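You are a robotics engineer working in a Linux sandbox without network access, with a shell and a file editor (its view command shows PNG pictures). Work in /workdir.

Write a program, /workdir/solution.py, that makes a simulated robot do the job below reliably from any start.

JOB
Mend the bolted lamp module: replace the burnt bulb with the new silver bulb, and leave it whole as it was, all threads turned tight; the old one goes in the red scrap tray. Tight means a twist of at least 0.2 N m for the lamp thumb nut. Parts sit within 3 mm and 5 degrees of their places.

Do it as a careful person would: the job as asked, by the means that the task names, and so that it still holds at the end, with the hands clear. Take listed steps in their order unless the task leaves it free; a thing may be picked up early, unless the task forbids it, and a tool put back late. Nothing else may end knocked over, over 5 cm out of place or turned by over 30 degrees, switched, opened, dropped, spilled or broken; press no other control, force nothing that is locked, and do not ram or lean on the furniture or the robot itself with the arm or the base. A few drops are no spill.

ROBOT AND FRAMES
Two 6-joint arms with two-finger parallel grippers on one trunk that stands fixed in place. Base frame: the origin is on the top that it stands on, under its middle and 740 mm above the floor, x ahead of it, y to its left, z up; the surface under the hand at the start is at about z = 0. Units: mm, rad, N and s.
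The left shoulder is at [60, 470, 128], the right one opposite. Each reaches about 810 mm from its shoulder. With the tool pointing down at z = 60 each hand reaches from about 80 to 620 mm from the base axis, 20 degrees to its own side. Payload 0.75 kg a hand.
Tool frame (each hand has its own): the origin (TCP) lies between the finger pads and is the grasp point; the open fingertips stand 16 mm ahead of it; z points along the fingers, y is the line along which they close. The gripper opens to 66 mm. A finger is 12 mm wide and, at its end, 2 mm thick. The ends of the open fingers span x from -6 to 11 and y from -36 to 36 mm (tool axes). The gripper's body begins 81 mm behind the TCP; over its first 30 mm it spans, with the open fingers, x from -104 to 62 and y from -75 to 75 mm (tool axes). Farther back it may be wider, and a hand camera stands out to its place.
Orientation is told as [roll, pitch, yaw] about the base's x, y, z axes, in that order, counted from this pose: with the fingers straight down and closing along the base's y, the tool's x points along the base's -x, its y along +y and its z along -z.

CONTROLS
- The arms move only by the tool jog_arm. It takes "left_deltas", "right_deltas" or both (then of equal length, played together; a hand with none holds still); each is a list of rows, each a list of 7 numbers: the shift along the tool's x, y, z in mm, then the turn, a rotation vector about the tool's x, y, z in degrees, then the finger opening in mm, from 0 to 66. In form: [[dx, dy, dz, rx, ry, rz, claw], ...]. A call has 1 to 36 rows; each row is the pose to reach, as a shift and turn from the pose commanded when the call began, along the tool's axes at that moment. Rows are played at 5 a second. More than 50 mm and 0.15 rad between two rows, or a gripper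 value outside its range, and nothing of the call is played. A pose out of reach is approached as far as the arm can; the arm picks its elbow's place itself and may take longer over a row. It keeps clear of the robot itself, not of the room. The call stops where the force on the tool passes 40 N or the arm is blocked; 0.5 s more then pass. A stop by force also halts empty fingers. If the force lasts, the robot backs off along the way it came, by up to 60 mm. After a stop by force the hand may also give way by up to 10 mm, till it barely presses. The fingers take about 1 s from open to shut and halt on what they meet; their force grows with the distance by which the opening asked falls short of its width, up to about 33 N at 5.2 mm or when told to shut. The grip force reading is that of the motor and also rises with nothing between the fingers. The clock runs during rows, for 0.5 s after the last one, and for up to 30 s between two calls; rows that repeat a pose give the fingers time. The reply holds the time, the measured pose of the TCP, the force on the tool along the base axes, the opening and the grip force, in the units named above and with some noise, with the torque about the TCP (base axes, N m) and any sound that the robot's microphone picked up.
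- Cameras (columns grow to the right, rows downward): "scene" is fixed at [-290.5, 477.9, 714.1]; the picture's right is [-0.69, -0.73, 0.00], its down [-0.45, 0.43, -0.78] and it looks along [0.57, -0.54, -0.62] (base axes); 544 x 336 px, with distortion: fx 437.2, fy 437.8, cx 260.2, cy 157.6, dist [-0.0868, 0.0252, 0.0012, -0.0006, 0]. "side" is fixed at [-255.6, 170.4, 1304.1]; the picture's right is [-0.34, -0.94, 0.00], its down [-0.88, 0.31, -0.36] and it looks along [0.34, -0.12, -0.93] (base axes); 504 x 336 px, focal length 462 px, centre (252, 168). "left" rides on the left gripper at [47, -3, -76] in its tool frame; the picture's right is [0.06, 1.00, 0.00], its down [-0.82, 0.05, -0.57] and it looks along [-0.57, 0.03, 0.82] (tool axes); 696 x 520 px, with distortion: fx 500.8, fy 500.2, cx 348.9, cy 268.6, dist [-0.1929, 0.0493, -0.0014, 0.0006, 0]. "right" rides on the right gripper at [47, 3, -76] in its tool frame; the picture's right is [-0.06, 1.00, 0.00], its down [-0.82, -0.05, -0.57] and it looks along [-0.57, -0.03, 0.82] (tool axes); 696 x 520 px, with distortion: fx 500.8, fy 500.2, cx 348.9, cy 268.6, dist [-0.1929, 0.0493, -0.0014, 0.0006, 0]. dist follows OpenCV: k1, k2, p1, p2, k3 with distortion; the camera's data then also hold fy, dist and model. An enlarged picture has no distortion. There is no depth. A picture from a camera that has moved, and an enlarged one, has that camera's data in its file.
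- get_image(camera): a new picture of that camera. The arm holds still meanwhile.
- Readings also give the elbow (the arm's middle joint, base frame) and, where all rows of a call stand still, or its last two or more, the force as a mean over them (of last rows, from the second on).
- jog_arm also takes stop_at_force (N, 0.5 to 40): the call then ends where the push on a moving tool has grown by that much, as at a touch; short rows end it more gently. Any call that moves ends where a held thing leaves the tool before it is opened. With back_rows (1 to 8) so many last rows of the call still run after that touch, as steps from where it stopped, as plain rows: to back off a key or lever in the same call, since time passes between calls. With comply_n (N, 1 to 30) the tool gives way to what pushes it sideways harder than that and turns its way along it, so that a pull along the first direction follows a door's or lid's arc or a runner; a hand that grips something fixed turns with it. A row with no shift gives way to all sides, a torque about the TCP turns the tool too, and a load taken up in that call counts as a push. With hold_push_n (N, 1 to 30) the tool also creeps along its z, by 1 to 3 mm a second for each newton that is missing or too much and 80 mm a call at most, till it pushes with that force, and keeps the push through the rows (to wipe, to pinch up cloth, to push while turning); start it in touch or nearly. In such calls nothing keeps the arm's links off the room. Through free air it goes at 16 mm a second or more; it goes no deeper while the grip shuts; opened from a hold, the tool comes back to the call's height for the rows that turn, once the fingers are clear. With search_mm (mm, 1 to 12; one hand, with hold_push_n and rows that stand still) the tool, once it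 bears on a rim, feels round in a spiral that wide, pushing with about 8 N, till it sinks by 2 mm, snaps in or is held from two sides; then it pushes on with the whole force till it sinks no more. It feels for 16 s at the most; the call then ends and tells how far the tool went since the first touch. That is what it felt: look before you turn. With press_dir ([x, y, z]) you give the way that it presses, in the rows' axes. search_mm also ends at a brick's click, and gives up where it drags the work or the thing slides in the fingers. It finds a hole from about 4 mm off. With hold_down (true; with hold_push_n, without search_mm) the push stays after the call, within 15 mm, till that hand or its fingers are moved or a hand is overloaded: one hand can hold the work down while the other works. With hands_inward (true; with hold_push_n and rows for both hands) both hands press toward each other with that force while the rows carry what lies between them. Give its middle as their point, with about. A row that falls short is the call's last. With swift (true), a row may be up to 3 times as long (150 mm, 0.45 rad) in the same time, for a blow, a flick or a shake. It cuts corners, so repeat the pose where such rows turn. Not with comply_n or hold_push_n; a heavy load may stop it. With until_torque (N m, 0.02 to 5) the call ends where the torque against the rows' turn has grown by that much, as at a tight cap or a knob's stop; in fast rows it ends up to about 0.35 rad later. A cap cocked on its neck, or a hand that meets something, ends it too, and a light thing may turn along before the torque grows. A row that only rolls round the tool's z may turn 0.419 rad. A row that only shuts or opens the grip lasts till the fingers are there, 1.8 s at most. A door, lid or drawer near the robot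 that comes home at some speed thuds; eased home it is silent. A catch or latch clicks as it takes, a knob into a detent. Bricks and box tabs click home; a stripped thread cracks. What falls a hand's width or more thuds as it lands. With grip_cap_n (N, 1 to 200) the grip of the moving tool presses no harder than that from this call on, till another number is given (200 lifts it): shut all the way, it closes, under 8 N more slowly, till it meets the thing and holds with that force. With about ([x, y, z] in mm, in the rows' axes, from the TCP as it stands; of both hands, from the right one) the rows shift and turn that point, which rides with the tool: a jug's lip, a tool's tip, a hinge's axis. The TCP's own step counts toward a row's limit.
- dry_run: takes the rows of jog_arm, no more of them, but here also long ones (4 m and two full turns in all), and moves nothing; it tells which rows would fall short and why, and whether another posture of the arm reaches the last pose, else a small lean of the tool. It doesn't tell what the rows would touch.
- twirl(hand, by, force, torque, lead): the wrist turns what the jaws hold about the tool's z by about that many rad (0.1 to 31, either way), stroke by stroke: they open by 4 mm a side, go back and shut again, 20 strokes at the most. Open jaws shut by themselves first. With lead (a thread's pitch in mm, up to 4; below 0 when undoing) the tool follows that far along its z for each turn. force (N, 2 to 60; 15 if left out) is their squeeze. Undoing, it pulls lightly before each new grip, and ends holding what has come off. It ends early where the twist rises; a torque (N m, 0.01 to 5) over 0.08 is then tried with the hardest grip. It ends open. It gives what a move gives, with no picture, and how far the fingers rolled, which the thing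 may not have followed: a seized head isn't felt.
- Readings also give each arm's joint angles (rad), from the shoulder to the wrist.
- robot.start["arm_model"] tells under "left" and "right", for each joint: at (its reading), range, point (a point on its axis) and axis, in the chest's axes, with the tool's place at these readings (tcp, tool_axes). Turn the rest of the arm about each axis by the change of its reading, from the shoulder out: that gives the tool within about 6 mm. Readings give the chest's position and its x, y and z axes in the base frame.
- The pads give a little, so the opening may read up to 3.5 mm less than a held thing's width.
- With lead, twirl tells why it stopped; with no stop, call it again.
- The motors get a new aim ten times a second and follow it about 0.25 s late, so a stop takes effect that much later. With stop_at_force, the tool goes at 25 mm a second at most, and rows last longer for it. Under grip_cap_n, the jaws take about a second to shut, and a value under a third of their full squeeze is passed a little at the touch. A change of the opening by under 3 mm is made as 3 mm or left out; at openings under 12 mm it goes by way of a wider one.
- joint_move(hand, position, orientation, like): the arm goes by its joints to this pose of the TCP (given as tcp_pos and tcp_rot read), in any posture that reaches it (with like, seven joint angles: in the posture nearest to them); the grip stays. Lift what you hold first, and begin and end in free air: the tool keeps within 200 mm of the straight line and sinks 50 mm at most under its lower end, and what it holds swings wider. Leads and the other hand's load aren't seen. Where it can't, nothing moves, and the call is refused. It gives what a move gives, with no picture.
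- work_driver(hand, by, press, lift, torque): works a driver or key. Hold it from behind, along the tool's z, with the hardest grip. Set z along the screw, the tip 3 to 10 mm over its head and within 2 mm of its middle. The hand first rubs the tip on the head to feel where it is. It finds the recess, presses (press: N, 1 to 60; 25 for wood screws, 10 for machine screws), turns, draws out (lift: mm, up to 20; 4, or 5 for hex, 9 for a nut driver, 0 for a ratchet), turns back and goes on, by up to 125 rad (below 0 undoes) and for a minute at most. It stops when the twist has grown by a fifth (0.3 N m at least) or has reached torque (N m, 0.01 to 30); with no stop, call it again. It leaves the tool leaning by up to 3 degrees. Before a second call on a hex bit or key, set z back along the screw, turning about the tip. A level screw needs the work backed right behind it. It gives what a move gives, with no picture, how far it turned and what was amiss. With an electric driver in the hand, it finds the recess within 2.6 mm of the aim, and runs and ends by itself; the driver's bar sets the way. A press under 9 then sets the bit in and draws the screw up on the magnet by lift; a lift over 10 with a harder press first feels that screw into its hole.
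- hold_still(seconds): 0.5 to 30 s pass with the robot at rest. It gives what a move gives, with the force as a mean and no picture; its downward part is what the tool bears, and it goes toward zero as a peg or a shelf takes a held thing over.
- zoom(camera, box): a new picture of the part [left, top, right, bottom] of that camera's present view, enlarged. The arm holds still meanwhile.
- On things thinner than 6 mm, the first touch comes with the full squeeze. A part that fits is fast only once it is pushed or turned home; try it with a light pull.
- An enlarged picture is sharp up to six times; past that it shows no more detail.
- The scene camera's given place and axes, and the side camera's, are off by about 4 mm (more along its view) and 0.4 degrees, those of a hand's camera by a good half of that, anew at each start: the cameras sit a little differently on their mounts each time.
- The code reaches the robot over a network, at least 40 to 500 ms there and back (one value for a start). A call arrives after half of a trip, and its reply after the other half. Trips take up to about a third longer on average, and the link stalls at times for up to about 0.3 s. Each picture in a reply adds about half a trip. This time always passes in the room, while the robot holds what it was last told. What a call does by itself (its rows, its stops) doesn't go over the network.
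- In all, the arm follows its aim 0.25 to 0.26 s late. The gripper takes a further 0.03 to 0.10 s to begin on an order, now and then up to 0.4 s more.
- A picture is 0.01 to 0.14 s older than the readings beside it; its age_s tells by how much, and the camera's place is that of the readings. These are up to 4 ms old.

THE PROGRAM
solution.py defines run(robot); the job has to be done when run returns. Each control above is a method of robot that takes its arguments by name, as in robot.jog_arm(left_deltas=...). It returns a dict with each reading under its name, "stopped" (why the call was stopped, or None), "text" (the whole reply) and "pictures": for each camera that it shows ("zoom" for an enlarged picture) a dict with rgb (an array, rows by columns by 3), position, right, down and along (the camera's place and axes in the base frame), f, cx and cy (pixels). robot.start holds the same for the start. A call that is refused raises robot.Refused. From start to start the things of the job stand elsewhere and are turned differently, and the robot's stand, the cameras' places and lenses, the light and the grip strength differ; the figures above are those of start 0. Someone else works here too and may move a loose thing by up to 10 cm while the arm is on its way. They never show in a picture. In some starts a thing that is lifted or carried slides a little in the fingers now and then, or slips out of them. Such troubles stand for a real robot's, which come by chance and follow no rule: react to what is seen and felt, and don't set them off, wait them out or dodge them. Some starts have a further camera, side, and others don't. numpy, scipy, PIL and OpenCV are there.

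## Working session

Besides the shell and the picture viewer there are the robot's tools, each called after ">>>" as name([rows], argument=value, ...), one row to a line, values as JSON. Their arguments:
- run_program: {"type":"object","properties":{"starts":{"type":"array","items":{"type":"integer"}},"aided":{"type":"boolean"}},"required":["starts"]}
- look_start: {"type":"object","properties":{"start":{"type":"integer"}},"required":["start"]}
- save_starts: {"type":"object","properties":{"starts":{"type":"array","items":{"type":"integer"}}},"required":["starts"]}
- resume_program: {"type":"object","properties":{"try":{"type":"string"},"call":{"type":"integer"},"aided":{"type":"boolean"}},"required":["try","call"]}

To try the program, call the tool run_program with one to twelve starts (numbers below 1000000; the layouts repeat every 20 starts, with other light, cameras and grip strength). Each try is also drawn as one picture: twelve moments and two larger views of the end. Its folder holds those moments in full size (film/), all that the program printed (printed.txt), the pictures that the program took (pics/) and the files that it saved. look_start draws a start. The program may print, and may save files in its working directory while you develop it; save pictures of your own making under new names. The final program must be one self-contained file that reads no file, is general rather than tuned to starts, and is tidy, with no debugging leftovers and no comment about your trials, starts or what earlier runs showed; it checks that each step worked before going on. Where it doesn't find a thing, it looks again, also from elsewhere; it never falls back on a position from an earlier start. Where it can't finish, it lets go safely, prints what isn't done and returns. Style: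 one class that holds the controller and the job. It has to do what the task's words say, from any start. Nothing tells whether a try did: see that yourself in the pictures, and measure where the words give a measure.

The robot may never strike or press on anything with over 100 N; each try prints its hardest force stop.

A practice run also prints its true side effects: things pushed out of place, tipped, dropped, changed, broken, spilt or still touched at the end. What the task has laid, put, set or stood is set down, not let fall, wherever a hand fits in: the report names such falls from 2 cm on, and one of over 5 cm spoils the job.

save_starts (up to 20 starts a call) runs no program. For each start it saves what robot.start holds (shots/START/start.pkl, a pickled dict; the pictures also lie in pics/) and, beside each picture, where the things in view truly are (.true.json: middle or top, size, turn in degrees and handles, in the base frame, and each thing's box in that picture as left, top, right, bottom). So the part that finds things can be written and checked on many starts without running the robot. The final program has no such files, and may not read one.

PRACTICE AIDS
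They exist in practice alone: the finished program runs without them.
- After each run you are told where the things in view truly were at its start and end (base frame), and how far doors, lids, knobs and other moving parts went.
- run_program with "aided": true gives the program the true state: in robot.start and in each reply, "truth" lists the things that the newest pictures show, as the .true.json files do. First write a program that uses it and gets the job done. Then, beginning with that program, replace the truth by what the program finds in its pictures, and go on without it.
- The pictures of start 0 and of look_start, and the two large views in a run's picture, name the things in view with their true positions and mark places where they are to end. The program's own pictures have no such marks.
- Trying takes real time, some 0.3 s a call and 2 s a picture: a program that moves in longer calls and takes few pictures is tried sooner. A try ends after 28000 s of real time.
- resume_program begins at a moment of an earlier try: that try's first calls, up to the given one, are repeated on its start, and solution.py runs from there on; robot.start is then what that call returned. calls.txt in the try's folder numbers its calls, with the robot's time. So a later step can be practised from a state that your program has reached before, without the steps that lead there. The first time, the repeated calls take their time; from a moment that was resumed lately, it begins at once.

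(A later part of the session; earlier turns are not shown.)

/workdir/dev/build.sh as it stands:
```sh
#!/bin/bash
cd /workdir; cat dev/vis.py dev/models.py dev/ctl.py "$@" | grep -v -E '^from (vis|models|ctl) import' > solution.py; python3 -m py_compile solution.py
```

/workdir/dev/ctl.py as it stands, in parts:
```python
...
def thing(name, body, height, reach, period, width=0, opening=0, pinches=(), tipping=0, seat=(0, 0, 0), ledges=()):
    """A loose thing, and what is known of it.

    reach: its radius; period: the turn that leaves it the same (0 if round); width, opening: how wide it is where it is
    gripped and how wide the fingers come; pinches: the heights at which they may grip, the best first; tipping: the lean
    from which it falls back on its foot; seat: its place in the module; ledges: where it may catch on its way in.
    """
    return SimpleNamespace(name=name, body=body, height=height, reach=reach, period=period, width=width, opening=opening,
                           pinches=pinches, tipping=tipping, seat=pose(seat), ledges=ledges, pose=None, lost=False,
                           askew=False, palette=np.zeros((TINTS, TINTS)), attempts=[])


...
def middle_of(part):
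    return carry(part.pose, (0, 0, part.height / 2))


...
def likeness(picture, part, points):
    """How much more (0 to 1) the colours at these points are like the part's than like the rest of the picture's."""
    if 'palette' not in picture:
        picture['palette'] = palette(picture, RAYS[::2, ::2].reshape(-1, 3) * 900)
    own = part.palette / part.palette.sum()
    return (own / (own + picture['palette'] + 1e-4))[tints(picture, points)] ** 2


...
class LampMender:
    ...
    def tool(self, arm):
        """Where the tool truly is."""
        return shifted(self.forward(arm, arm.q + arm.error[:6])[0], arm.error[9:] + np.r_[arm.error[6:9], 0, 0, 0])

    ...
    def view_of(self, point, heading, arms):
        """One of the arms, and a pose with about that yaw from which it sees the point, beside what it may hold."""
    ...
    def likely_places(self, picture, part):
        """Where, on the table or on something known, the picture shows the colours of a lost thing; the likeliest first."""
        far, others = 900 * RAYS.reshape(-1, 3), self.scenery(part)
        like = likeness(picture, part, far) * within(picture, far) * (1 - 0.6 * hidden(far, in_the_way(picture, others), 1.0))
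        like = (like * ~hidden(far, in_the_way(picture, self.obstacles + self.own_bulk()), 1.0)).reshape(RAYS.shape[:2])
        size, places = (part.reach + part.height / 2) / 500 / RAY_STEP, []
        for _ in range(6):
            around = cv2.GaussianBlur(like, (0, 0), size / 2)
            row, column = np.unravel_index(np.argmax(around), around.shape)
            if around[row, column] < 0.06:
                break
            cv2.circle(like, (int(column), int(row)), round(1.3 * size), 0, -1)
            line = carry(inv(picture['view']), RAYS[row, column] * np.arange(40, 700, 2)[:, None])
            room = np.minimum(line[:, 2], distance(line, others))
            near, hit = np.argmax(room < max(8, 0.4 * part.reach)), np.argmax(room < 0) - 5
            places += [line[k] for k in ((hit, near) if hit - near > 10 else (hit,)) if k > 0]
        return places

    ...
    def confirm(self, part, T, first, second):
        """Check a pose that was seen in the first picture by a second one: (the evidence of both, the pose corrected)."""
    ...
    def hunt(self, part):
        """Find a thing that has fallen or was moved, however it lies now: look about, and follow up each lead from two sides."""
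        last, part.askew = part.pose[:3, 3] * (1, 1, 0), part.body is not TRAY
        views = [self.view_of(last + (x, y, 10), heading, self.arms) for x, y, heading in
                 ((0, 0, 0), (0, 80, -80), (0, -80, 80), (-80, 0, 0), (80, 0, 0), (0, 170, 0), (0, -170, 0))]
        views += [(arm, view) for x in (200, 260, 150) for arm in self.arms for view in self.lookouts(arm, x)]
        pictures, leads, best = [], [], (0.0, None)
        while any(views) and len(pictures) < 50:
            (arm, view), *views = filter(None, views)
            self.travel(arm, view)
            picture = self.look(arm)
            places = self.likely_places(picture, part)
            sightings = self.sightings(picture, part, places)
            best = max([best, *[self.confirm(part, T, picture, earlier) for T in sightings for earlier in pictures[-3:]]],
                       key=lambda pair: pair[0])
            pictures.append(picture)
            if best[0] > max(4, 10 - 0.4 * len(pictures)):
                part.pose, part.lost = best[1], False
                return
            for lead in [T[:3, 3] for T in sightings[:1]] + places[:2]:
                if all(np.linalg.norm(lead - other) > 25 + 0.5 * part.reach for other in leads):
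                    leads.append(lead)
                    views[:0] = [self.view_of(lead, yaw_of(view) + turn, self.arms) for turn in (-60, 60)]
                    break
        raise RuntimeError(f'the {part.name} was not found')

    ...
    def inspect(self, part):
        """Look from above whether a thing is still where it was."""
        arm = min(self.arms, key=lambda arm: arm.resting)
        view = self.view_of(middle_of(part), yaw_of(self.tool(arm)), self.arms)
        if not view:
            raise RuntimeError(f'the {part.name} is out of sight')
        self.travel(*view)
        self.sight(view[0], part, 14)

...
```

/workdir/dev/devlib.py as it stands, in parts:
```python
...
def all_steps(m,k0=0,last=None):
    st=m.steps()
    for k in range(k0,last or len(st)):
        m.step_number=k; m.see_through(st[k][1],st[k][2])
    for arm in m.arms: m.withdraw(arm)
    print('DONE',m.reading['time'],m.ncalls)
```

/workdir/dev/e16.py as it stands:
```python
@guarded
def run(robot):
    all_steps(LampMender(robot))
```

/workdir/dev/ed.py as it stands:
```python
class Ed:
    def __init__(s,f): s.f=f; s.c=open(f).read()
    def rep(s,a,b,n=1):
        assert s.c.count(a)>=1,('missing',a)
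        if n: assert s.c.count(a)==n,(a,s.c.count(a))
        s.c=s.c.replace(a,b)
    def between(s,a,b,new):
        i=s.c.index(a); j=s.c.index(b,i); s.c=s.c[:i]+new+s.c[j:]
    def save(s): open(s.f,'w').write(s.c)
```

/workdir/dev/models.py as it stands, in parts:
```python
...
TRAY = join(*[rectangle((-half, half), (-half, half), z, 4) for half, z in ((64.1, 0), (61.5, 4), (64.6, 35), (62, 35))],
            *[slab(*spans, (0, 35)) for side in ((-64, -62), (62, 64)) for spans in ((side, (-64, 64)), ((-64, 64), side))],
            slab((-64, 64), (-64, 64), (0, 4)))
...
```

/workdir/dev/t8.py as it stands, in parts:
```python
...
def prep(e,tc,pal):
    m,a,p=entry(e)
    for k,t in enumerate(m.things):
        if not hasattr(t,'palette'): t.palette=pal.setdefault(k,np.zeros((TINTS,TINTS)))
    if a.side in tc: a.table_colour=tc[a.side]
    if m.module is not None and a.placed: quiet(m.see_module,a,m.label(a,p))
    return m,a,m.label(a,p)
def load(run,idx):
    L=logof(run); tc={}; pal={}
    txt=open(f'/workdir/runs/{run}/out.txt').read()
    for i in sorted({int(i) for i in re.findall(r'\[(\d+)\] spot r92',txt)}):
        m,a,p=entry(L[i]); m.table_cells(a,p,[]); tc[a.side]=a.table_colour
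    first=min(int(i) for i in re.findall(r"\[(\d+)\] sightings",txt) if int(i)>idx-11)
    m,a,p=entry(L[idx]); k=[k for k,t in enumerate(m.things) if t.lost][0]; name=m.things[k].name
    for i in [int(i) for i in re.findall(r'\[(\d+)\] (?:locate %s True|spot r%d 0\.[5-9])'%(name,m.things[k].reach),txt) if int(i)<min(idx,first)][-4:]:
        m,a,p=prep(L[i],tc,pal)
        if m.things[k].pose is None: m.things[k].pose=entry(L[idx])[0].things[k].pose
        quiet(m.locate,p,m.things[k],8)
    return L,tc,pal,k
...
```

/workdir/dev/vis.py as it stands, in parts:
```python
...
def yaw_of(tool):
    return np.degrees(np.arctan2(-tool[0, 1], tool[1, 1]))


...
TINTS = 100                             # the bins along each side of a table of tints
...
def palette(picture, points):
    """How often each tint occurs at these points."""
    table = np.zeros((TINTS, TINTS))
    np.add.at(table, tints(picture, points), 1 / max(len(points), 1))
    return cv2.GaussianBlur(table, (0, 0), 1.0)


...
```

View /workdir/view/m.png

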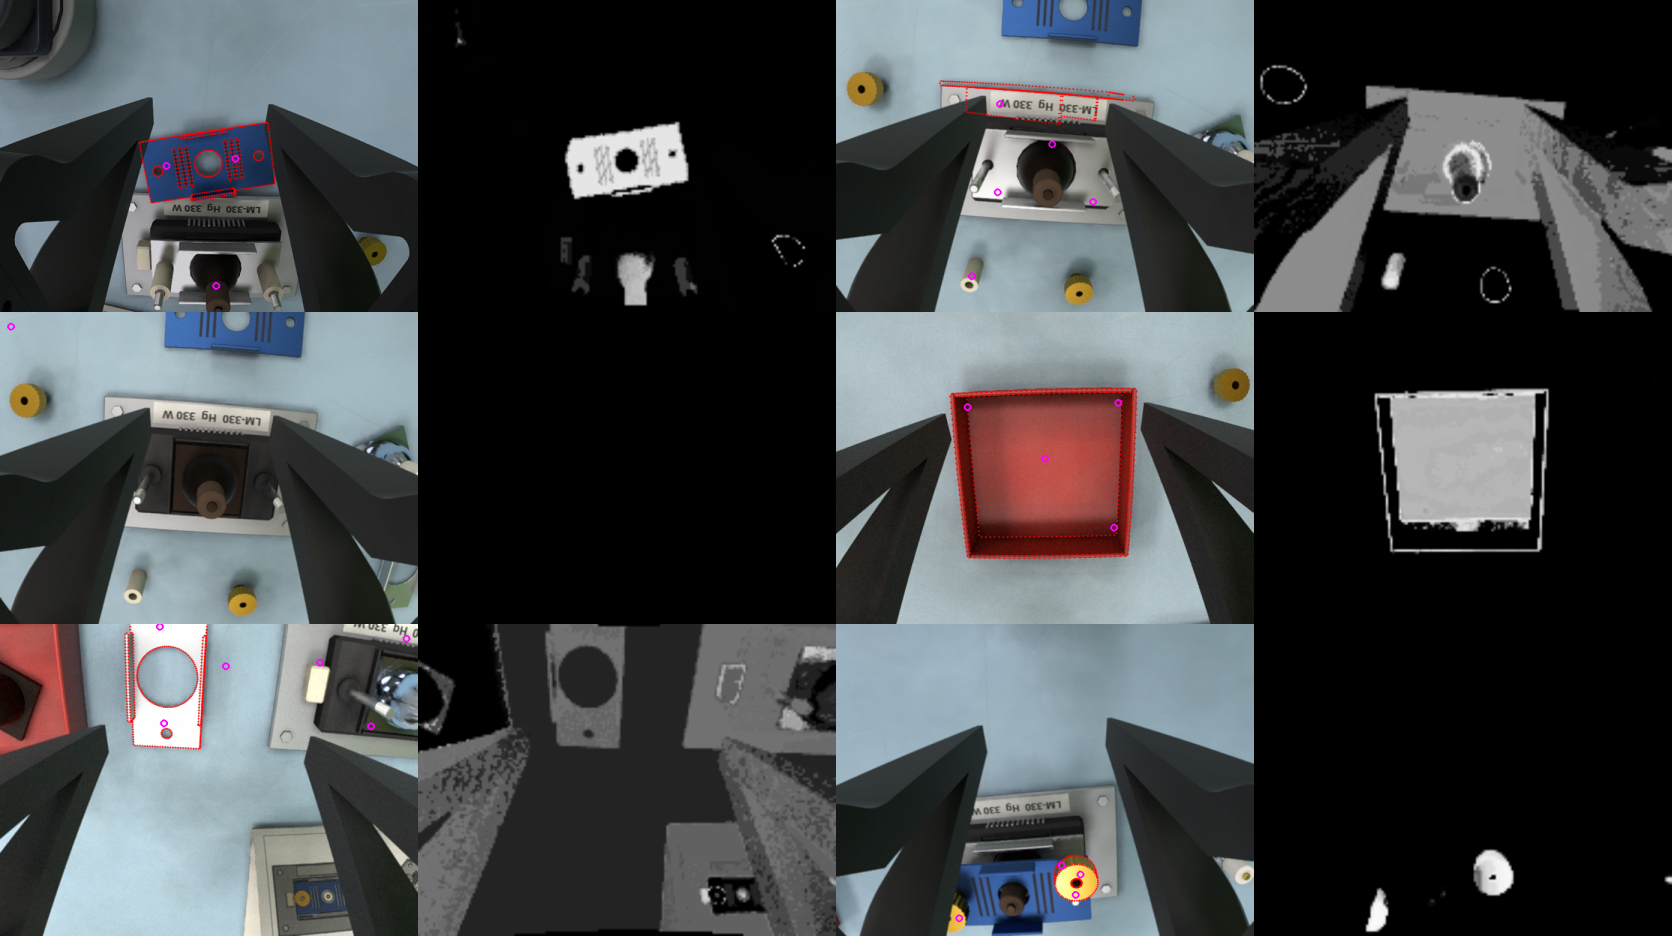

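```bash
cd /workdir/dev; python3 - <<'E'
from ed import Ed
c=Ed('ctl.py')
c.rep("palette=np.zeros((TINTS, TINTS))","palette=np.full((TINTS, TINTS), 1e-9)")
c.rep("""            best = max([best, *[self.confirm(part, T, picture, earlier) for T in sightings for earlier in pictures[-3:]]],
                       key=lambda pair: pair[0])
""","""            best = max([best, *[self.confirm(part, T, picture, earlier) for T in sightings + obvious for earlier in pictures[-3:]]],
                       key=lambda pair: pair[0])
""")
c.rep("""        pictures, leads, best = [], [], (0.0, None)
""","""        obvious = [part.pose] + [self.module @ part.seat] * (part.body is not TRAY)
        pictures, leads, best = [], [], (0.0, None)
""")
c.rep("view = self.view_of(middle_of(part), yaw_of(self.tool(arm)), self.arms)","view = self.view_of(middle_of(part), yaw_of(self.tool(arm)), [arm]) or self.view_of(middle_of(part), 0, self.arms)")
c.save()
E
sed -i 's/np.zeros((TINTS,TINTS))/np.full((TINTS,TINTS),1e-9)/' t8.py; cat >> t8.py <<'E'
E
sed -i 's/for T in S: m.confirm/for T in S+[part.pose,m.module@part.seat]: m.confirm/' t8.py
python3 t8.py 022_start18:55 2>&1 | sed 's/  */ /g' | cut -c1-220; grep -n "locate burnt\|hold" ../runs/022_start18/out.txt | sed -n 8,16p | cut -c1-120
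cat > e20.py <<'E'
@guarded
def run(robot):
    global RNG
    RNG=np.random.default_rng(int(abs(robot.start['left_tcp_pos'][0])*10))
    all_steps(LampMender(robot),0,14)
E
./build.sh dev/devlib.py dev/e16.py; python3 t7.py 2>&1 | tail -5
```

```text
022_start18:55 burnt bulb 0 []
 [-1] sightings 0.0s [] TRUE [250.0, 150.0, 52.0] -90.0 0
84:  [28] hold 0.66/426 wide 0.66/426 [-0.   -0.    0.    0.05 -0.03  0.01] mine [132.3 166.4 106.8] yaw 0 lean 0.3 true
87:  [29] hold 0.66/426 wide 0.66/426 [ 0.02  0.   -0.01 -0.    0.02 -0.01] mine [131.7 168.4  18.9] yaw 0 lean 0.3 true
100:  [33] hold 0.79/108 wide 0.79/108 [ 0.03  0.1   0.18 -0.14  0.   -0.  ] mine [255.7 194.5 112.9] yaw -2 lean 0.2 tr
103:  [34] hold 0.79/108 wide 0.79/108 [-0.04  0.02  0.11  0.02  0.05 -0.  ] mine [347.5 276.9 114. ] yaw -15 lean 0.5 t
106:  [35] hold 0.77/108 wide 0.77/108 [ 0.02 -0.01  0.02  0.    0.05  0.  ] mine [347.8 276.5  27.2] yaw -15 lean 0.3 t
119:  [39] hold 0.80/109 wide 0.80/109 [-0.12  0.05 -0.12  0.05 -0.05 -0.  ] mine [253.4 110.7 114.8] yaw -1 lean 0.1 tr
122:  [40] hold 0.81/109 wide 0.81/109 [ 0.02 -0.   -0.01  0.01  0.05 -0.  ] mine [361.4  95.9 114.4] yaw -15 lean 0.4 t
125:  [41] hold 0.78/109 wide 0.78/109 [ 0.04  0.01  0.   -0.03  0.06  0.  ] mine [360.1  95.1  29.5] yaw -15 lean 0.2 t
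152:  [49] hold 0.60/383 wide 0.61/379 [-0.82  0.21  0.3   0.75 -0.46  0.16] mine [253.7 153.2 106. ] yaw 178 lean 0.9 t
Traceback (most recent call last):
  File "/workdir/dev/t7.py", line 49, in <module>
    mont(ims,f'/workdir/view/p{sys.argv[1]}.png',3,.62)
                               ~~~~~~~~^^^
IndexError: list index out of range
```

```bash
cd /workdir/dev; python3 - <<'E'
from ed import Ed
c=Ed('ctl.py')
c.rep("palette=np.full((TINTS, TINTS), 1e-9)","palette=np.zeros((TINTS, TINTS))")
c.rep("own = part.palette / part.palette.sum()\n","own = part.palette / part.palette.sum() if part.palette.any() else 5 * picture['palette']\n")
c.save()
E
sed -i 's/np.full((TINTS,TINTS),1e-9)/np.zeros((TINTS,TINTS))/' t8.py;  python3 t8.py 022_start18:55 2>&1 | sed 's/  */ /g' | cut -c1-220;  sed -i 's/int(i)>idx-11/int(i)>idx-8/' t8.py; python3 t8.py 022_start18:55 2>&1 | sed 's/  */ /g' | cut -c1-220; ./build.sh dev/devlib.py dev/e16.py
```

```text
022_start18:55 burnt bulb 6 [[140.0, 61.0, 9.0], [125.0, 305.0, 11.0], [172.0, 258.0, 9.0], [152.0, -5.0, 11.0]]
 [-1] sightings 12.3s [[140.0, 61.0, 9.0], [125.0, 305.0, 11.0]] TRUE [250.0, 150.0, 52.0] -90.0 0
 [-1] confirm 11.5 0.77/229 [254. 153. 25.] lean 0
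022_start18:55 burnt bulb 1 [[257.0, 152.0, 33.0]]
 [-1] sightings 3.1s [[257.0, 152.0, 33.0]] [240. 154. 59.] lean 155; TRUE [250.0, 150.0, 52.0] -90.0 0
 [-1] confirm 11.8 0.77/229 [254. 153. 25.] lean 0
```

```bash
cd /workdir/dev; python3 - <<'E'
from ed import Ed
c=Ed('ctl.py')
c.rep("np.argmax(room < 0) - 5","np.argmax(room < 0) - max(5, part.height // 5)")
c.save()
E
./build.sh dev/devlib.py dev/e16.py; python3 -m pyflakes ../solution.py 2>&1 | head
```

```text
python3.13: No module named pyflakes
```

>>> run_program(starts=[120,123,124,125,129,131,132,133,136,139], aided=true)

```text
start 120: the program ran to its end; ended at 1546 s after 706 calls; force stops 0; side effects: none; picture: runs/025_start120/film.png
truly, at the start (base frame, mm): new silver bulb middle [193.0, 210.0, 28.0], turned -50.0 degrees; bulb clamp middle [250.0, 50.0, 39.0], turned -90.0 degrees; heat shield middle [250.0, 50.0, 72.0], turned -90.0 degrees; spacer sleeve middle [250.0, 8.0, 49.0], turned -90.0 degrees; lamp thumb nut middle [250.0, 92.0, 79.0], turned -90.0 degrees; lamp thumb nut middle [250.0, 8.0, 79.0], turned -90.0 degrees; burnt bulb middle [250.0, 50.0, 52.0], turned -90.0 degrees; red scrap tray top [270.0, -240.0, 4.0], turned -90.0 degrees; red scrap tray middle [270.0, -240.0, 18.0], turned -90.0 degrees; lamp module leaflet middle [522.0, 135.0, 133.0], turned -89.0 degrees
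truly, at the end (base frame, mm): new silver bulb middle [250.0, 50.0, 52.0], turned -90.0 degrees; bulb clamp middle [250.0, 50.0, 39.0], turned -91.0 degrees; heat shield middle [250.0, 50.0, 73.0], turned -91.0 degrees; spacer sleeve middle [249.0, 8.0, 49.0], turned -91.0 degrees; lamp thumb nut middle [250.0, 92.0, 79.0], turned -151.0 degrees; lamp thumb nut middle [250.0, 8.0, 79.0], turned 30.0 degrees; burnt bulb middle [269.0, -240.0, 32.0], turned -90.0 degrees; red scrap tray top [270.0, -240.0, 4.0], turned -90.0 degrees; red scrap tray middle [270.0, -240.0, 18.0], turned -90.0 degrees; lamp module leaflet middle [522.0, 135.0, 133.0], turned -89.0 degrees

start 123: the program ran to its end; ended at 1840 s after 740 calls; force stops 0; side effects: none; picture: runs/025_start123/film.png
truly, at the start (base frame, mm): new silver bulb middle [128.0, 69.0, 28.0], turned -150.0 degrees; bulb clamp middle [250.0, -50.0, 39.0], turned -90.0 degrees; heat shield middle [250.0, -50.0, 72.0], turned -90.0 degrees; spacer sleeve middle [250.0, -92.0, 49.0], turned -90.0 degrees; lamp thumb nut middle [250.0, -8.0, 79.0], turned -90.0 degrees; lamp thumb nut middle [250.0, -92.0, 79.0], turned -90.0 degrees; burnt bulb middle [250.0, -50.0, 52.0], turned -90.0 degrees; red scrap tray top [270.0, -340.0, 4.0], turned -90.0 degrees; red scrap tray middle [270.0, -340.0, 18.0], turned -90.0 degrees; lamp module leaflet middle [508.0, -76.0, 133.0], turned -106.0 degrees
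truly, at the end (base frame, mm): new silver bulb middle [250.0, -50.0, 52.0], turned 180.0 degrees; bulb clamp middle [249.0, -51.0, 39.0], turned -91.0 degrees; heat shield middle [250.0, -50.0, 73.0], turned 89.0 degrees; spacer sleeve middle [250.0, -91.0, 49.0], turned -91.0 degrees; lamp thumb nut middle [250.0, -8.0, 79.0], turned 11.0 degrees; lamp thumb nut middle [250.0, -92.0, 79.0], turned 25.0 degrees; burnt bulb middle [269.0, -341.0, 32.0], turned -89.0 degrees; red scrap tray top [270.0, -340.0, 4.0], turned -90.0 degrees; red scrap tray middle [270.0, -340.0, 18.0], turned -90.0 degrees

start 124: the program ran to its end; ended at 1392 s after 673 calls; force stops 0; side effects: none; picture: runs/025_start124/film.png
truly, at the start (base frame, mm): new silver bulb middle [159.0, 174.0, 28.0], turned 161.0 degrees; bulb clamp middle [150.0, 0.0, 39.0], turned -90.0 degrees; heat shield middle [150.0, 0.0, 72.0], turned -90.0 degrees; spacer sleeve middle [150.0, -42.0, 49.0], turned -90.0 degrees; lamp thumb nut middle [150.0, 42.0, 79.0], turned -90.0 degrees; lamp thumb nut middle [150.0, -42.0, 79.0], turned -90.0 degrees; burnt bulb middle [150.0, 0.0, 52.0], turned -90.0 degrees; red scrap tray top [170.0, -290.0, 4.0], turned -90.0 degrees; lamp module leaflet middle [446.0, 36.0, 133.0], turned -94.0 degrees; red scrap tray middle [170.0, -290.0, 18.0], turned -90.0 degrees
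truly, at the end (base frame, mm): new silver bulb middle [150.0, 0.0, 52.0], turned 180.0 degrees; bulb clamp middle [151.0, 0.0, 39.0], turned -91.0 degrees; heat shield middle [150.0, -1.0, 73.0], turned 89.0 degrees; spacer sleeve middle [151.0, 42.0, 49.0], turned -90.0 degrees; spacer sleeve middle [150.0, -43.0, 49.0], turned -91.0 degrees; lamp thumb nut middle [150.0, 42.0, 79.0], turned 29.0 degrees; lamp thumb nut middle [150.0, -42.0, 79.0], turned -49.0 degrees; burnt bulb middle [171.0, -292.0, 32.0], turned -91.0 degrees; red scrap tray top [170.0, -290.0, 4.0], turned -90.0 degrees; red scrap tray middle [170.0, -290.0, 18.0], turned -90.0 degrees; lamp module leaflet middle [446.0, 36.0, 133.0], turned -94.0 degrees

start 125: the program ran to its end; ended at 1448 s after 714 calls; force stops 0; side effects: none; picture: runs/025_start125/film.png
truly, at the start (base frame, mm): new silver bulb middle [196.0, 240.0, 28.0], turned 157.0 degrees; bulb clamp middle [150.0, 100.0, 39.0], turned -90.0 degrees; heat shield middle [150.0, 100.0, 72.0], turned -90.0 degrees; lamp thumb nut middle [150.0, 142.0, 79.0], turned -90.0 degrees; lamp thumb nut middle [150.0, 58.0, 79.0], turned -90.0 degrees; burnt bulb middle [150.0, 100.0, 52.0], turned -90.0 degrees; red scrap tray top [170.0, -190.0, 4.0], turned -90.0 degrees; lamp module leaflet middle [389.0, 139.0, 133.0], turned -104.0 degrees; red scrap tray middle [170.0, -190.0, 18.0], turned -90.0 degrees
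truly, at the end (base frame, mm): new silver bulb middle [150.0, 100.0, 52.0], turned 180.0 degrees; bulb clamp middle [150.0, 99.0, 39.0], turned -90.0 degrees; heat shield middle [151.0, 99.0, 73.0], turned -91.0 degrees; lamp thumb nut middle [150.0, 142.0, 79.0], turned 15.0 degrees; lamp thumb nut middle [150.0, 58.0, 79.0], turned -7.0 degrees; burnt bulb middle [171.0, -189.0, 32.0], turned -120.0 degrees; red scrap tray top [170.0, -190.0, 4.0], turned -90.0 degrees; red scrap tray middle [170.0, -190.0, 18.0], turned -90.0 degrees; lamp module leaflet middle [389.0, 139.0, 133.0], turned -104.0 degrees

start 129: the program ran to its end; ended at 1178 s after 325 calls; force stops 0; side effects: none; picture: runs/025_start129/film.png
truly, at the start (base frame, mm): new silver bulb middle [91.0, 194.0, 28.0], turned -24.0 degrees; bulb clamp middle [150.0, 50.0, 39.0], turned -90.0 degrees; heat shield middle [150.0, 50.0, 72.0], turned -90.0 degrees; spacer sleeve middle [150.0, 92.0, 49.0], turned -90.0 degrees; lamp thumb nut middle [150.0, 92.0, 79.0], turned -90.0 degrees; lamp thumb nut middle [150.0, 8.0, 79.0], turned -90.0 degrees; burnt bulb middle [150.0, 50.0, 52.0], turned -90.0 degrees; red scrap tray top [170.0, -240.0, 4.0], turned -90.0 degrees; lamp module leaflet middle [384.0, 15.0, 133.0], turned -98.0 degrees; red scrap tray middle [170.0, -240.0, 18.0], turned -90.0 degrees
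truly, at the end (base frame, mm): new silver bulb middle [150.0, 50.0, 52.0], turned 0.0 degrees; bulb clamp middle [382.0, 283.0, 9.0], turned 1.0 degrees; heat shield middle [163.0, 285.0, 8.0], turned 1.0 degrees; spacer sleeve middle [247.0, 166.0, 16.0], turned -134.0 degrees; spacer sleeve middle [248.0, 117.0, 16.0], turned -147.0 degrees; lamp thumb nut middle [186.0, 200.0, 11.0], turned -22.0 degrees; lamp thumb nut middle [248.0, 57.0, 11.0], turned -83.0 degrees; burnt bulb middle [169.0, -242.0, 32.0], turned -91.0 degrees; red scrap tray top [170.0, -240.0, 4.0], turned -90.0 degrees; red scrap tray middle [170.0, -240.0, 18.0], turned -90.0 degrees; lamp module leaflet middle [384.0, 15.0, 133.0], turned -98.0 degrees
EXC RuntimeError the bulb clamp cannot be gripped where it lies

start 131: the program ran to its end; ended at 1340 s after 709 calls; force stops 0; side effects: none; picture: runs/025_start131/film.png
truly, at the start (base frame, mm): new silver bulb middle [264.0, 127.0, 28.0], turned -150.0 degrees; bulb clamp middle [250.0, -50.0, 39.0], turned -90.0 degrees; heat shield middle [250.0, -50.0, 72.0], turned -90.0 degrees; spacer sleeve middle [250.0, -8.0, 49.0], turned -90.0 degrees; lamp thumb nut middle [250.0, -8.0, 79.0], turned -90.0 degrees; lamp thumb nut middle [250.0, -92.0, 79.0], turned -90.0 degrees; burnt bulb middle [250.0, -50.0, 52.0], turned -90.0 degrees; red scrap tray top [270.0, -340.0, 4.0], turned -90.0 degrees; lamp module leaflet middle [509.0, -75.0, 133.0], turned -88.0 degrees; red scrap tray middle [270.0, -340.0, 18.0], turned -90.0 degrees
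truly, at the end (base frame, mm): new silver bulb middle [250.0, -50.0, 52.0], turned -180.0 degrees; bulb clamp middle [251.0, -51.0, 39.0], turned -90.0 degrees; heat shield middle [250.0, -50.0, 73.0], turned -90.0 degrees; spacer sleeve middle [250.0, -8.0, 49.0], turned -73.0 degrees; spacer sleeve middle [249.0, -92.0, 49.0], turned -90.0 degrees; lamp thumb nut middle [250.0, -8.0, 79.0], turned -21.0 degrees; lamp thumb nut middle [250.0, -92.0, 79.0], turned 24.0 degrees; burnt bulb middle [269.0, -341.0, 32.0], turned -90.0 degrees; red scrap tray top [270.0, -340.0, 4.0], turned -90.0 degrees; red scrap tray middle [270.0, -340.0, 18.0], turned -90.0 degrees; lamp module leaflet middle [509.0, -75.0, 133.0], turned -88.0 degrees

start 132: the program ran to its end; ended at 539 s after 271 calls; force stops 0; side effects: lr burnt is still touched; picture: runs/025_start132/film.png
truly, at the start (base frame, mm): new silver bulb middle [195.0, 403.0, 28.0], turned -165.0 degrees; bulb clamp middle [200.0, 150.0, 39.0], turned -90.0 degrees; heat shield middle [200.0, 150.0, 72.0], turned -90.0 degrees; spacer sleeve middle [200.0, 108.0, 49.0], turned -90.0 degrees; lamp thumb nut middle [200.0, 192.0, 79.0], turned -90.0 degrees; lamp thumb nut middle [200.0, 108.0, 79.0], turned -90.0 degrees; burnt bulb middle [200.0, 150.0, 52.0], turned -90.0 degrees; red scrap tray top [220.0, -140.0, 4.0], turned -90.0 degrees; lamp module leaflet middle [399.0, 182.0, 133.0], turned -102.0 degrees; red scrap tray middle [220.0, -140.0, 18.0], turned -90.0 degrees
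truly, at the end (base frame, mm): new silver bulb middle [195.0, 403.0, 28.0], turned -165.0 degrees; bulb clamp middle [269.0, 311.0, 9.0], turned -91.0 degrees; heat shield middle [98.0, 170.0, 8.0], turned -91.0 degrees; spacer sleeve middle [204.0, 11.0, 16.0], turned -120.0 degrees; lamp thumb nut middle [196.0, 298.0, 11.0], turned -176.0 degrees; lamp thumb nut middle [143.0, 1.0, 11.0], turned -12.0 degrees; burnt bulb middle [102.0, -130.0, 129.0], turned -121.0 degrees; red scrap tray top [220.0, -140.0, 4.0], turned -90.0 degrees; red scrap tray middle [220.0, -140.0, 18.0], turned -90.0 degrees; lamp module leaflet middle [399.0, 182.0, 133.0], turned -102.0 degrees
EXC RuntimeError the robot refused a call: row 5 steps farther than a row can; nothing moved

start 133: the program ran to its end; ended at 1425 s after 696 calls; force stops 0; side effects: none; picture: runs/025_start133/film.png
truly, at the start (base frame, mm): new silver bulb middle [191.0, 192.0, 28.0], turned -39.0 degrees; bulb clamp middle [100.0, 50.0, 39.0], turned -90.0 degrees; heat shield middle [100.0, 50.0, 72.0], turned -90.0 degrees; spacer sleeve middle [100.0, 92.0, 49.0], turned -90.0 degrees; lamp thumb nut middle [100.0, 92.0, 79.0], turned -90.0 degrees; lamp thumb nut middle [100.0, 8.0, 79.0], turned -90.0 degrees; burnt bulb middle [100.0, 50.0, 52.0], turned -90.0 degrees; red scrap tray top [120.0, -240.0, 4.0], turned -90.0 degrees; lamp module leaflet middle [381.0, -83.0, 133.0], turned -80.0 degrees; red scrap tray middle [120.0, -240.0, 18.0], turned -90.0 degrees
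truly, at the end (base frame, mm): new silver bulb middle [100.0, 50.0, 52.0], turned 0.0 degrees; bulb clamp middle [100.0, 51.0, 39.0], turned -91.0 degrees; heat shield middle [100.0, 50.0, 73.0], turned -90.0 degrees; spacer sleeve middle [101.0, 91.0, 49.0], turned -91.0 degrees; lamp thumb nut middle [100.0, 92.0, 79.0], turned -118.0 degrees; lamp thumb nut middle [100.0, 8.0, 79.0], turned -163.0 degrees; burnt bulb middle [120.0, -241.0, 32.0], turned -90.0 degrees; red scrap tray top [120.0, -240.0, 4.0], turned -90.0 degrees; red scrap tray middle [120.0, -240.0, 18.0], turned -90.0 degrees; lamp module leaflet middle [381.0, -83.0, 133.0], turned -80.0 degrees

start 136: the program ran to its end; ended at 1425 s after 705 calls; force stops 0; side effects: none; picture: runs/025_start136/film.png
truly, at the start (base frame, mm): new silver bulb middle [346.0, 175.0, 28.0], turned 129.0 degrees; bulb clamp middle [300.0, 0.0, 39.0], turned -90.0 degrees; heat shield middle [300.0, 0.0, 72.0], turned -90.0 degrees; spacer sleeve middle [300.0, 42.0, 49.0], turned -90.0 degrees; spacer sleeve middle [300.0, -42.0, 49.0], turned -90.0 degrees; lamp thumb nut middle [300.0, 42.0, 79.0], turned -90.0 degrees; lamp thumb nut middle [300.0, -42.0, 79.0], turned -90.0 degrees; burnt bulb middle [300.0, 0.0, 52.0], turned -90.0 degrees; red scrap tray top [320.0, -290.0, 4.0], turned -90.0 degrees; red scrap tray middle [320.0, -290.0, 18.0], turned -90.0 degrees; lamp module leaflet middle [590.0, 96.0, 133.0], turned -93.0 degrees
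truly, at the end (base frame, mm): new silver bulb middle [300.0, 0.0, 52.0], turned 90.0 degrees; bulb clamp middle [299.0, -1.0, 39.0], turned -90.0 degrees; heat shield middle [301.0, -1.0, 73.0], turned 90.0 degrees; spacer sleeve middle [301.0, 41.0, 49.0], turned -90.0 degrees; lamp thumb nut middle [300.0, 42.0, 79.0], turned 22.0 degrees; lamp thumb nut middle [300.0, -42.0, 79.0], turned -28.0 degrees; burnt bulb middle [320.0, -291.0, 32.0], turned -90.0 degrees; red scrap tray top [320.0, -290.0, 4.0], turned -90.0 degrees; red scrap tray middle [320.0, -290.0, 18.0], turned -90.0 degrees

start 139: the program ran to its end; ended at 1498 s after 759 calls; force stops 0; side effects: none; picture: runs/025_start139/film.png
truly, at the start (base frame, mm): new silver bulb middle [245.0, 222.0, 28.0], turned -134.0 degrees; bulb clamp middle [300.0, 50.0, 39.0], turned -90.0 degrees; heat shield middle [300.0, 50.0, 72.0], turned -90.0 degrees; spacer sleeve middle [300.0, 92.0, 49.0], turned -90.0 degrees; spacer sleeve middle [300.0, 8.0, 49.0], turned -90.0 degrees; lamp thumb nut middle [300.0, 92.0, 79.0], turned -90.0 degrees; lamp thumb nut middle [300.0, 8.0, 79.0], turned -90.0 degrees; burnt bulb middle [300.0, 50.0, 52.0], turned -90.0 degrees; red scrap tray top [320.0, -240.0, 4.0], turned -90.0 degrees; red scrap tray middle [320.0, -240.0, 18.0], turned -90.0 degrees; lamp module leaflet middle [536.0, -52.0, 133.0], turned -80.0 degrees
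truly, at the end (base frame, mm): new silver bulb middle [300.0, 50.0, 52.0], turned -90.0 degrees; bulb clamp middle [301.0, 49.0, 39.0], turned -90.0 degrees; heat shield middle [300.0, 50.0, 73.0], turned -90.0 degrees; spacer sleeve middle [300.0, 92.0, 49.0], turned -90.0 degrees; lamp thumb nut middle [300.0, 92.0, 79.0], turned 5.0 degrees; lamp thumb nut middle [300.0, 8.0, 79.0], turned 4.0 degrees; burnt bulb middle [319.0, -240.0, 32.0], turned -135.0 degrees; red scrap tray top [320.0, -240.0, 4.0], turned -90.0 degrees; red scrap tray middle [320.0, -240.0, 18.0], turned -90.0 degrees
```

```bash
cd /workdir; N=14 python3 dev/sm.py 025 | cut -c1-190
```

```text
##### 025_start120
put_aside thumb nut call 26     | touch [-0.37 -0.54 -3.04 -0.42 0.27 0.01] [2.4, 6.0, 1.7]
put_aside thumb nut call 104    | [22] module 0.57/141 [-4.26 0.53 0.83 -0.35 -0.52 -0.17]
put_aside thumb nut call 104    | [23] locate thumb nut True 0.77/131 [ 3.06 -1.47 -0.99 -0.02 -0.12 0. ] mine [133.6 95.3 10. ] yaw 75 lean 0.1 true [134.0, 94.0, 11.0] 179.0 0
put_aside bulb clamp call 222   | [44] hold 0.56/366 wide 0.57/366 [-0.13 0.1 2.31 -0.17 0.63 -0.04] mine [252.7 57.4 103.9] yaw -176 lean 0.6 true [251.0, 49.0, 104.0] -90.0 1
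install new bulb call 258       | [54] locate new bulb False 0.01/292 [0. 0. 0. 0. 0. 0.] mine [184.6 214.3 28. ] yaw -46 lean 0.0 true [137.0, 283.0, 28.0] -51.0 0
install new bulb call 258       | !! SETBACK the new bulb is not where it should be
RECOVER new bulb call 261       |== checkpoint RECOVER new bulb call 261 t 601.5
install new bulb call 265       | touch [-0.5 0.36 -3.4 0.08 0.15 0.05] [2.0, -6.1, 4.2]
install spacer sleeve call 326  | touch [ 0.38 0.07 -4.01 0.35 -0.06 -0.07] [0.5, -0.6, 2.5]
install spacer sleeve call 362  | touch [ 0.04 0.85 -3.59 0.35 0.16 0.09] [3.1, -10.1, 6.5]
   tw 0.28 0.31 0.41 0.32 0.4 0.36 0.45
   tw 0.33 0.13 0.0 0.12 0.35 0.4 0.48
   tw 0.13 0.03 0.24 0.33 0.42 0.38
scrap burnt bulb call 699       | [132] locate scrap tray True 0.71/272 [ 4.24 2.25 0.72 0.11 -0.63 0.19] mine [ 292.4 -228.8 17.3] yaw 4 lean 0.7 true [270.0, -240.0, 18.0] -90.0 0
##### 025_start123
install bulb clamp call 279     | settle 8 [1.11 0.21 0.89 0.33 0.9 0.17]
install bulb clamp call 279     | touch [ 1.18 0.34 -3.29 -0.15 -0.08 -0.24] [-1.8, 0.2, 0.5]
install spacer sleeve call 345  | touch [ 0.34 -0.68 -3.91 -0.33 0.17 -0.12] [1.7, 0.5, 1.4]
install spacer sleeve call 345  | touch [ 0.06 -1.22 -3.95 -0.2 -0.13 0.05] [-0.4, -2.9, 0.9]
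install spacer sleeve call 345  | touch [-0.06 -0.59 -3.63 -0.15 -0.17 0.02] [3.9, 8.7, 11.4]
install spacer sleeve call 345  | touch [-0.08 -0.43 -3.8 -0.5 0.05 -0.1 ] [3.1, 7.9, 2.7]
install spacer sleeve call 345  | touch [-0.26 -0.28 -3.84 0.04 0.03 0.31] [4.2, 9.1, 8.2]
install heat shield call 405    | !! call 412 stopped: stopped in row 7 (right hand): the held thing left the tool; the commanded pose is now the measured one
install heat shield call 405    | !! SETBACK the heat shield is not where it should be
RECOVER heat shield call 413    |== checkpoint RECOVER heat shield call 413 t 1008.5
install heat shield call 421    | touch [-0.8 -1.09 -3.66 -0.13 0.18 -0.07] [2.0, 3.2, 2.8]
   tw 0.38 0.3 0.4 0.0 0.24 0.37 0.45
   tw 0.12 0.1 0.39 0.41
   tw 0.26 0.19 -0.04 0.07 0.31 0.44 0.34
##### 025_start124
put_aside bulb clamp call 231   | [45] hold 0.58/377 wide 0.58/377 [ 0.51 -0.01 2.35 -0.18 0.62 0.07] mine [ 107.2 -143.2 102.8] yaw -0 lean 0.6 true [101.0, -153.0, 104.0] -91.0 2
scrap burnt bulb call 247       | [51] locate scrap tray True 0.79/155 [-0.39 -4.13 -1.69 -0.28 0.35 -0.01] mine [ 177. -282.9 15.8] yaw 1 lean 0.4 true [170.0, -290.0, 18.0] -90.0 0
install bulb clamp call 284     | [66] hold 0.58/355 wide 0.58/355 [ 0.31 -0.07 2.47 0.05 0.25 0.07] mine [153.4 9.2 77.8] yaw 1 lean 0.2 true [149.0, -1.0, 79.0] -90.0 1
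install spacer sleeve call 311  | touch [-0.63 -0.42 -3.96 -0.51 0.07 0.03] [0.2, 1.7, 1.5]
   tw 0.03 0.18 0.28 0.33 0.35 0.37 0.44
   tw 0.37 0.41
   tw -0.04 0.1 0.31 0.32 0.37 0.37 0.4
scrap burnt bulb call 665       |DONE 1391.6 673
##### 025_start125
scrap burnt bulb call 243       | [53] hold 0.70/202 wide 0.70/202 [-1.02 -0.19 2.64 -0.04 -2.13 -1.08] mine [ 172. -180.8 41.5] yaw -31 lean 2.0 true [171.0, -190.0, 42.0] -119.0 2
install thumb nut call 395      | !! call 402 stopped: stopped in row 6 (left hand): the held thing left the tool; the commanded pose is now the measured one
install thumb nut call 395      | !! SETBACK the thumb nut is not where it should be
RECOVER thumb nut call 403      |== checkpoint RECOVER thumb nut call 403 t 841.5
install thumb nut call 504      | touch [ 0.98 0.72 -4.7 0.49 0.06 -0.11] [0.3, -6.7, 10.5]
install thumb nut call 504      | touch [-0.03 0.39 -4.8 0.38 0.4 0.17] [-1.5, 1.3, 4.8]
install thumb nut call 504      | touch [ 0.14 0.75 -4.49 0.29 -0.03 -0.09] [-0.1, -1.3, 6.3]
install thumb nut call 504      | touch [-1.07 0.36 -3.36 -0.08 0.14 -0.11] [2.4, -0.9, 7.8]
   tw 0.27 0.31 0.31 0.34 0.36 0.34 0.45
   tw -0.06 0.15 0.31 0.33 0.43
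   tw 0.28 0.21 0.05 0.16 0.33 0.37 0.43
scrap burnt bulb call 707       |DONE 1448.1 714
##### 025_start129
put_aside thumb nut call 106    | touch [ 0.5 -0.02 -4.17 0.63 0.14 0.08] [0.5, 1.5, -1.5]
install bulb clamp call 285     | [62] locate bulb clamp False 0.05/397 [0. 0. 0. 0. 0. 0.] mine [335.4 324.6 5.8] yaw 90 lean 1.1 true [382.0, 283.0, 9.0] 1.0 0
install bulb clamp call 285     | !! SETBACK the bulb clamp is not where it should be
RECOVER bulb clamp call 289     |== checkpoint RECOVER bulb clamp call 289 t 597.2
install bulb clamp call 293     | !! SETBACK the bulb clamp cannot be gripped where it lies
RECOVER bulb clamp call 293     |== checkpoint RECOVER bulb clamp call 293 t 634.8
install bulb clamp call 297     | !! SETBACK the bulb clamp cannot be gripped where it lies
RECOVER bulb clamp call 297     |== checkpoint RECOVER bulb clamp call 297 t 702.6
install bulb clamp call 301     | !! SETBACK the bulb clamp cannot be gripped where it lies
RECOVER bulb clamp call 301     |== checkpoint RECOVER bulb clamp call 301 t 770.6
install bulb clamp call 305     | !! SETBACK the bulb clamp cannot be gripped where it lies
RECOVER bulb clamp call 305     |== checkpoint RECOVER bulb clamp call 305 t 838.4
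install bulb clamp call 309     | !! SETBACK the bulb clamp cannot be gripped where it lies
RECOVER bulb clamp call 309     |== checkpoint RECOVER bulb clamp call 309 t 906.1
##### 025_start131
put_aside spacer sleeve call 198| [34] module 0.51/117 [-0.92 -0.48 4.86 -0.02 0.11 -0.28]
put_aside spacer sleeve call 198| touch [-0.36 -0.34 -5.69 -0.45 0.28 -0.16] [-5.7, -5.6, 2.1]
install new bulb call 259       | touch [-0.44 0.6 -4.07 0.38 0.23 -0.03] [5.0, -13.8, 2.4]
install new bulb call 259       | touch [-0.62 0.15 -3.62 0.3 0.24 0. ] [-1.4, 7.8, -2.3]
install bulb clamp call 308     | settle 8 [ 0.86 -1.22 -0.65 0.63 0.06 -0.01]
install spacer sleeve call 340  | settle 8 [-1.01 -0.29 0.06 0.05 0.24 0.05]
install heat shield call 404    | touch [-1.05 -1.45 -3.9 -0.35 0.3 -0.05] [0.9, 3.0, 4.1]
install heat shield call 404    | touch [-1.03 -1.23 -3.65 -0.33 0.34 0.05] [-0.5, -1.4, 0.5]
install heat shield call 404    | touch [-0.53 -1.3 -3.62 -0.01 0.05 -0. ] [5.0, 11.6, 6.2]
   tw 0.29 0.33 0.36 0.35 0.35 0.43 0.41
   tw 0.07 0.2 0.38 0.43
   tw 0.02 0.28 0.41 0.4
scrap burnt bulb call 702       |DONE 1340.1 709
##### 025_start132
scrap burnt bulb call 231       | !! SETBACK the robot refused a call: row 6 steps farther than a row can; nothing moved
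scrap burnt bulb call 243       | !! SETBACK the robot refused a call: row 5 steps farther than a row can; nothing moved
scrap burnt bulb call 245       | !! SETBACK the robot refused a call: row 6 steps farther than a row can; nothing moved
scrap burnt bulb call 247       | !! SETBACK the robot refused a call: row 5 steps farther than a row can; nothing moved
scrap burnt bulb call 249       | !! SETBACK the robot refused a call: row 5 steps farther than a row can; nothing moved
scrap burnt bulb call 251       | !! SETBACK the robot refused a call: row 5 steps farther than a row can; nothing moved
scrap burnt bulb call 253       | !! SETBACK the robot refused a call: row 6 steps farther than a row can; nothing moved
scrap burnt bulb call 255       | !! SETBACK the robot refused a call: row 6 steps farther than a row can; nothing moved
scrap burnt bulb call 257       | !! SETBACK the robot refused a call: row 6 steps farther than a row can; nothing moved
scrap burnt bulb call 259       | !! SETBACK the robot refused a call: row 5 steps farther than a row can; nothing moved
scrap burnt bulb call 259       |Traceback (most recent call last):
scrap burnt bulb call 259       | File "solution.py", line 1641, in run
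scrap burnt bulb call 259       | File "solution.py", line 1664, in run
scrap burnt bulb call 259       | File "solution.py", line 1659, in all_steps
##### 025_start133
put_aside bulb clamp call 218   | [46] hold 0.56/368 wide 0.56/368 [0. 0.06 2.56 0.18 0.57 0.31] mine [155.2 299.4 104.5] yaw -0 lean 0.9 true [142.0, 299.0, 106.0] -89.0 1
install new bulb call 249       | [57] hold 0.70/192 wide 0.70/192 [-0.22 0.02 0.11 0. 0.01 -2.68] mine [203.5 192.6 127.4] yaw -37 lean 0.0 true [192.0, 192.0, 128.0] -36.0 0
install bulb clamp call 268     | settle 8 [ 0.64 1.48 -1.69 -0.42 -0.63 0.12]
install bulb clamp call 268     | touch [ 0.36 1.01 -4.41 0.47 -0. 0.19] [-0.7, -4.4, 3.9]
install spacer sleeve call 305  | touch [ 0.07 0.79 -3.92 0.3 0.02 -0.09] [0.1, -5.5, 3.1]
install spacer sleeve call 305  | touch [-0.1 0.81 -4.12 0.21 0.07 -0.11] [1.6, -2.7, 3.7]
install thumb nut call 479      | [111] module 0.57/106 [-4.13 0.07 -0.15 -0.02 0.46 -0.03]
install thumb nut call 479      | touch [-0.41 0.6 -3.8 0.41 -0.03 0.14] [0.0, -3.0, 6.5]
install thumb nut call 479      | touch [ 1.31 1.02 -3.79 0.3 -0.13 -0.08] [-0.6, -2.9, 4.5]
install thumb nut call 479      | touch [-0.8 1.8 -4.36 0.58 0.18 -0.09] [1.6, -5.5, 6.1]
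install thumb nut call 479      | touch [ 0.46 1.93 -4.24 0.53 -0.02 0.01] [0.1, -7.2, 10.2]
install thumb nut call 479      | touch [ 0.66 1.78 -4.4 0.52 -0.02 0.3 ] [0.6, -8.4, 9.9]
install thumb nut call 479      | touch [-0.27 1.36 -4.25 0.43 -0.03 0.02] [0.2, -1.2, 5.7]
   tw 0.26 0.33 0.37 0.38 0.3 0.33 0.44
##### 025_start136
scrap burnt bulb call 249       | [51] hold 0.79/175 wide 0.79/175 [-3.79 0.02 2.05 -0.05 -4.25 0.53] mine [ 299.1 -376.3 161.3] yaw 6 lean 16.6 true [287.0, -395.0, 162.0] -85.0 17
install spacer sleeve call 333  | touch [-0.52 0.88 -4.02 0.33 0.14 -0.11] [3.1, -5.5, 2.4]
install spacer sleeve call 333  | touch [-0.37 0.57 -3.89 0.26 0.06 0.02] [-2.4, 3.0, -0.4]
install spacer sleeve call 333  | touch [-0.2 0.53 -3.76 0.12 0.14 0.08] [-2.5, 3.3, 0.1]
   tw 0.29 0.3 0.33 0.35 0.38 0.35 0.42
   tw 0.2 0.01 0.23 0.3 0.36 0.42
   tw 0.2 0.11 0.08 0.28 0.31 0.39 0.44
scrap burnt bulb call 697       |DONE 1425.0 705
##### 025_start139
put_aside thumb nut call 26     | [16] module 0.61/168 [-4.33 0.46 1.1 -0.27 -0.63 -0.07]
put_aside thumb nut call 26     | [17] locate thumb nut True 0.80/117 [ 3.98 0.15 -0.53 -0.06 -0.05 0. ] mine [183.1 84.9 10.5] yaw -105 lean 0.1 true [187.0, 89.0, 11.0] -32.0 0
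put_aside spacer sleeve call 210| touch [ 0.26 -0.07 -3.88 0.49 0.12 -0.06] [0.7, -0.9, -0.3]
put_aside bulb clamp call 226   | [47] locate bulb clamp True 0.70/344 [ 0.68 0.02 -3.31 -0.05 -0.87 0.17] mine [348.5 288. 5.2] yaw 90 lean 0.9 true [345.0, 297.0, 9.0] 2.0 0
install bulb clamp call 283     | settle 8 [ 0.85 1.78 -1.83 -1.51 -0.64 -0.04]
install bulb clamp call 283     | touch [ 0.66 0.77 -4.41 0.56 0.28 0.12] [-1.7, -0.8, -2.5]
install bulb clamp call 283     | settle 8 [ 0.76 2.24 -2.09 -1.5 -0.66 0.17]
install bulb clamp call 283     | touch [ 0.81 1.1 -4.02 0.24 0.15 0.22] [4.9, -13.1, 4.9]
install bulb clamp call 283     | settle 8 [ 1.04 2.17 -1.39 -1.16 -0.16 0.13]
install bulb clamp call 283     | touch [ 0. 1.46 -3.87 0.09 0.23 0.12] [6.0, -17.8, 7.2]
install bulb clamp call 283     | settle 8 [-1.05 -0.69 0.05 0.41 -0.07 -0.03]
install bulb clamp call 283     | touch [-1.44 -0.47 -3.36 0.06 0.44 -0.06] [-0.8, -3.6, -3.0]
install bulb clamp call 283     | touch [-0.59 -0.1 -3.48 0.1 0.22 -0.01] [2.9, -14.2, 1.4]
install bulb clamp call 283     | settle 8 [-1.18 -1.28 -0.95 -0.63 -0.47 -0.08]
```

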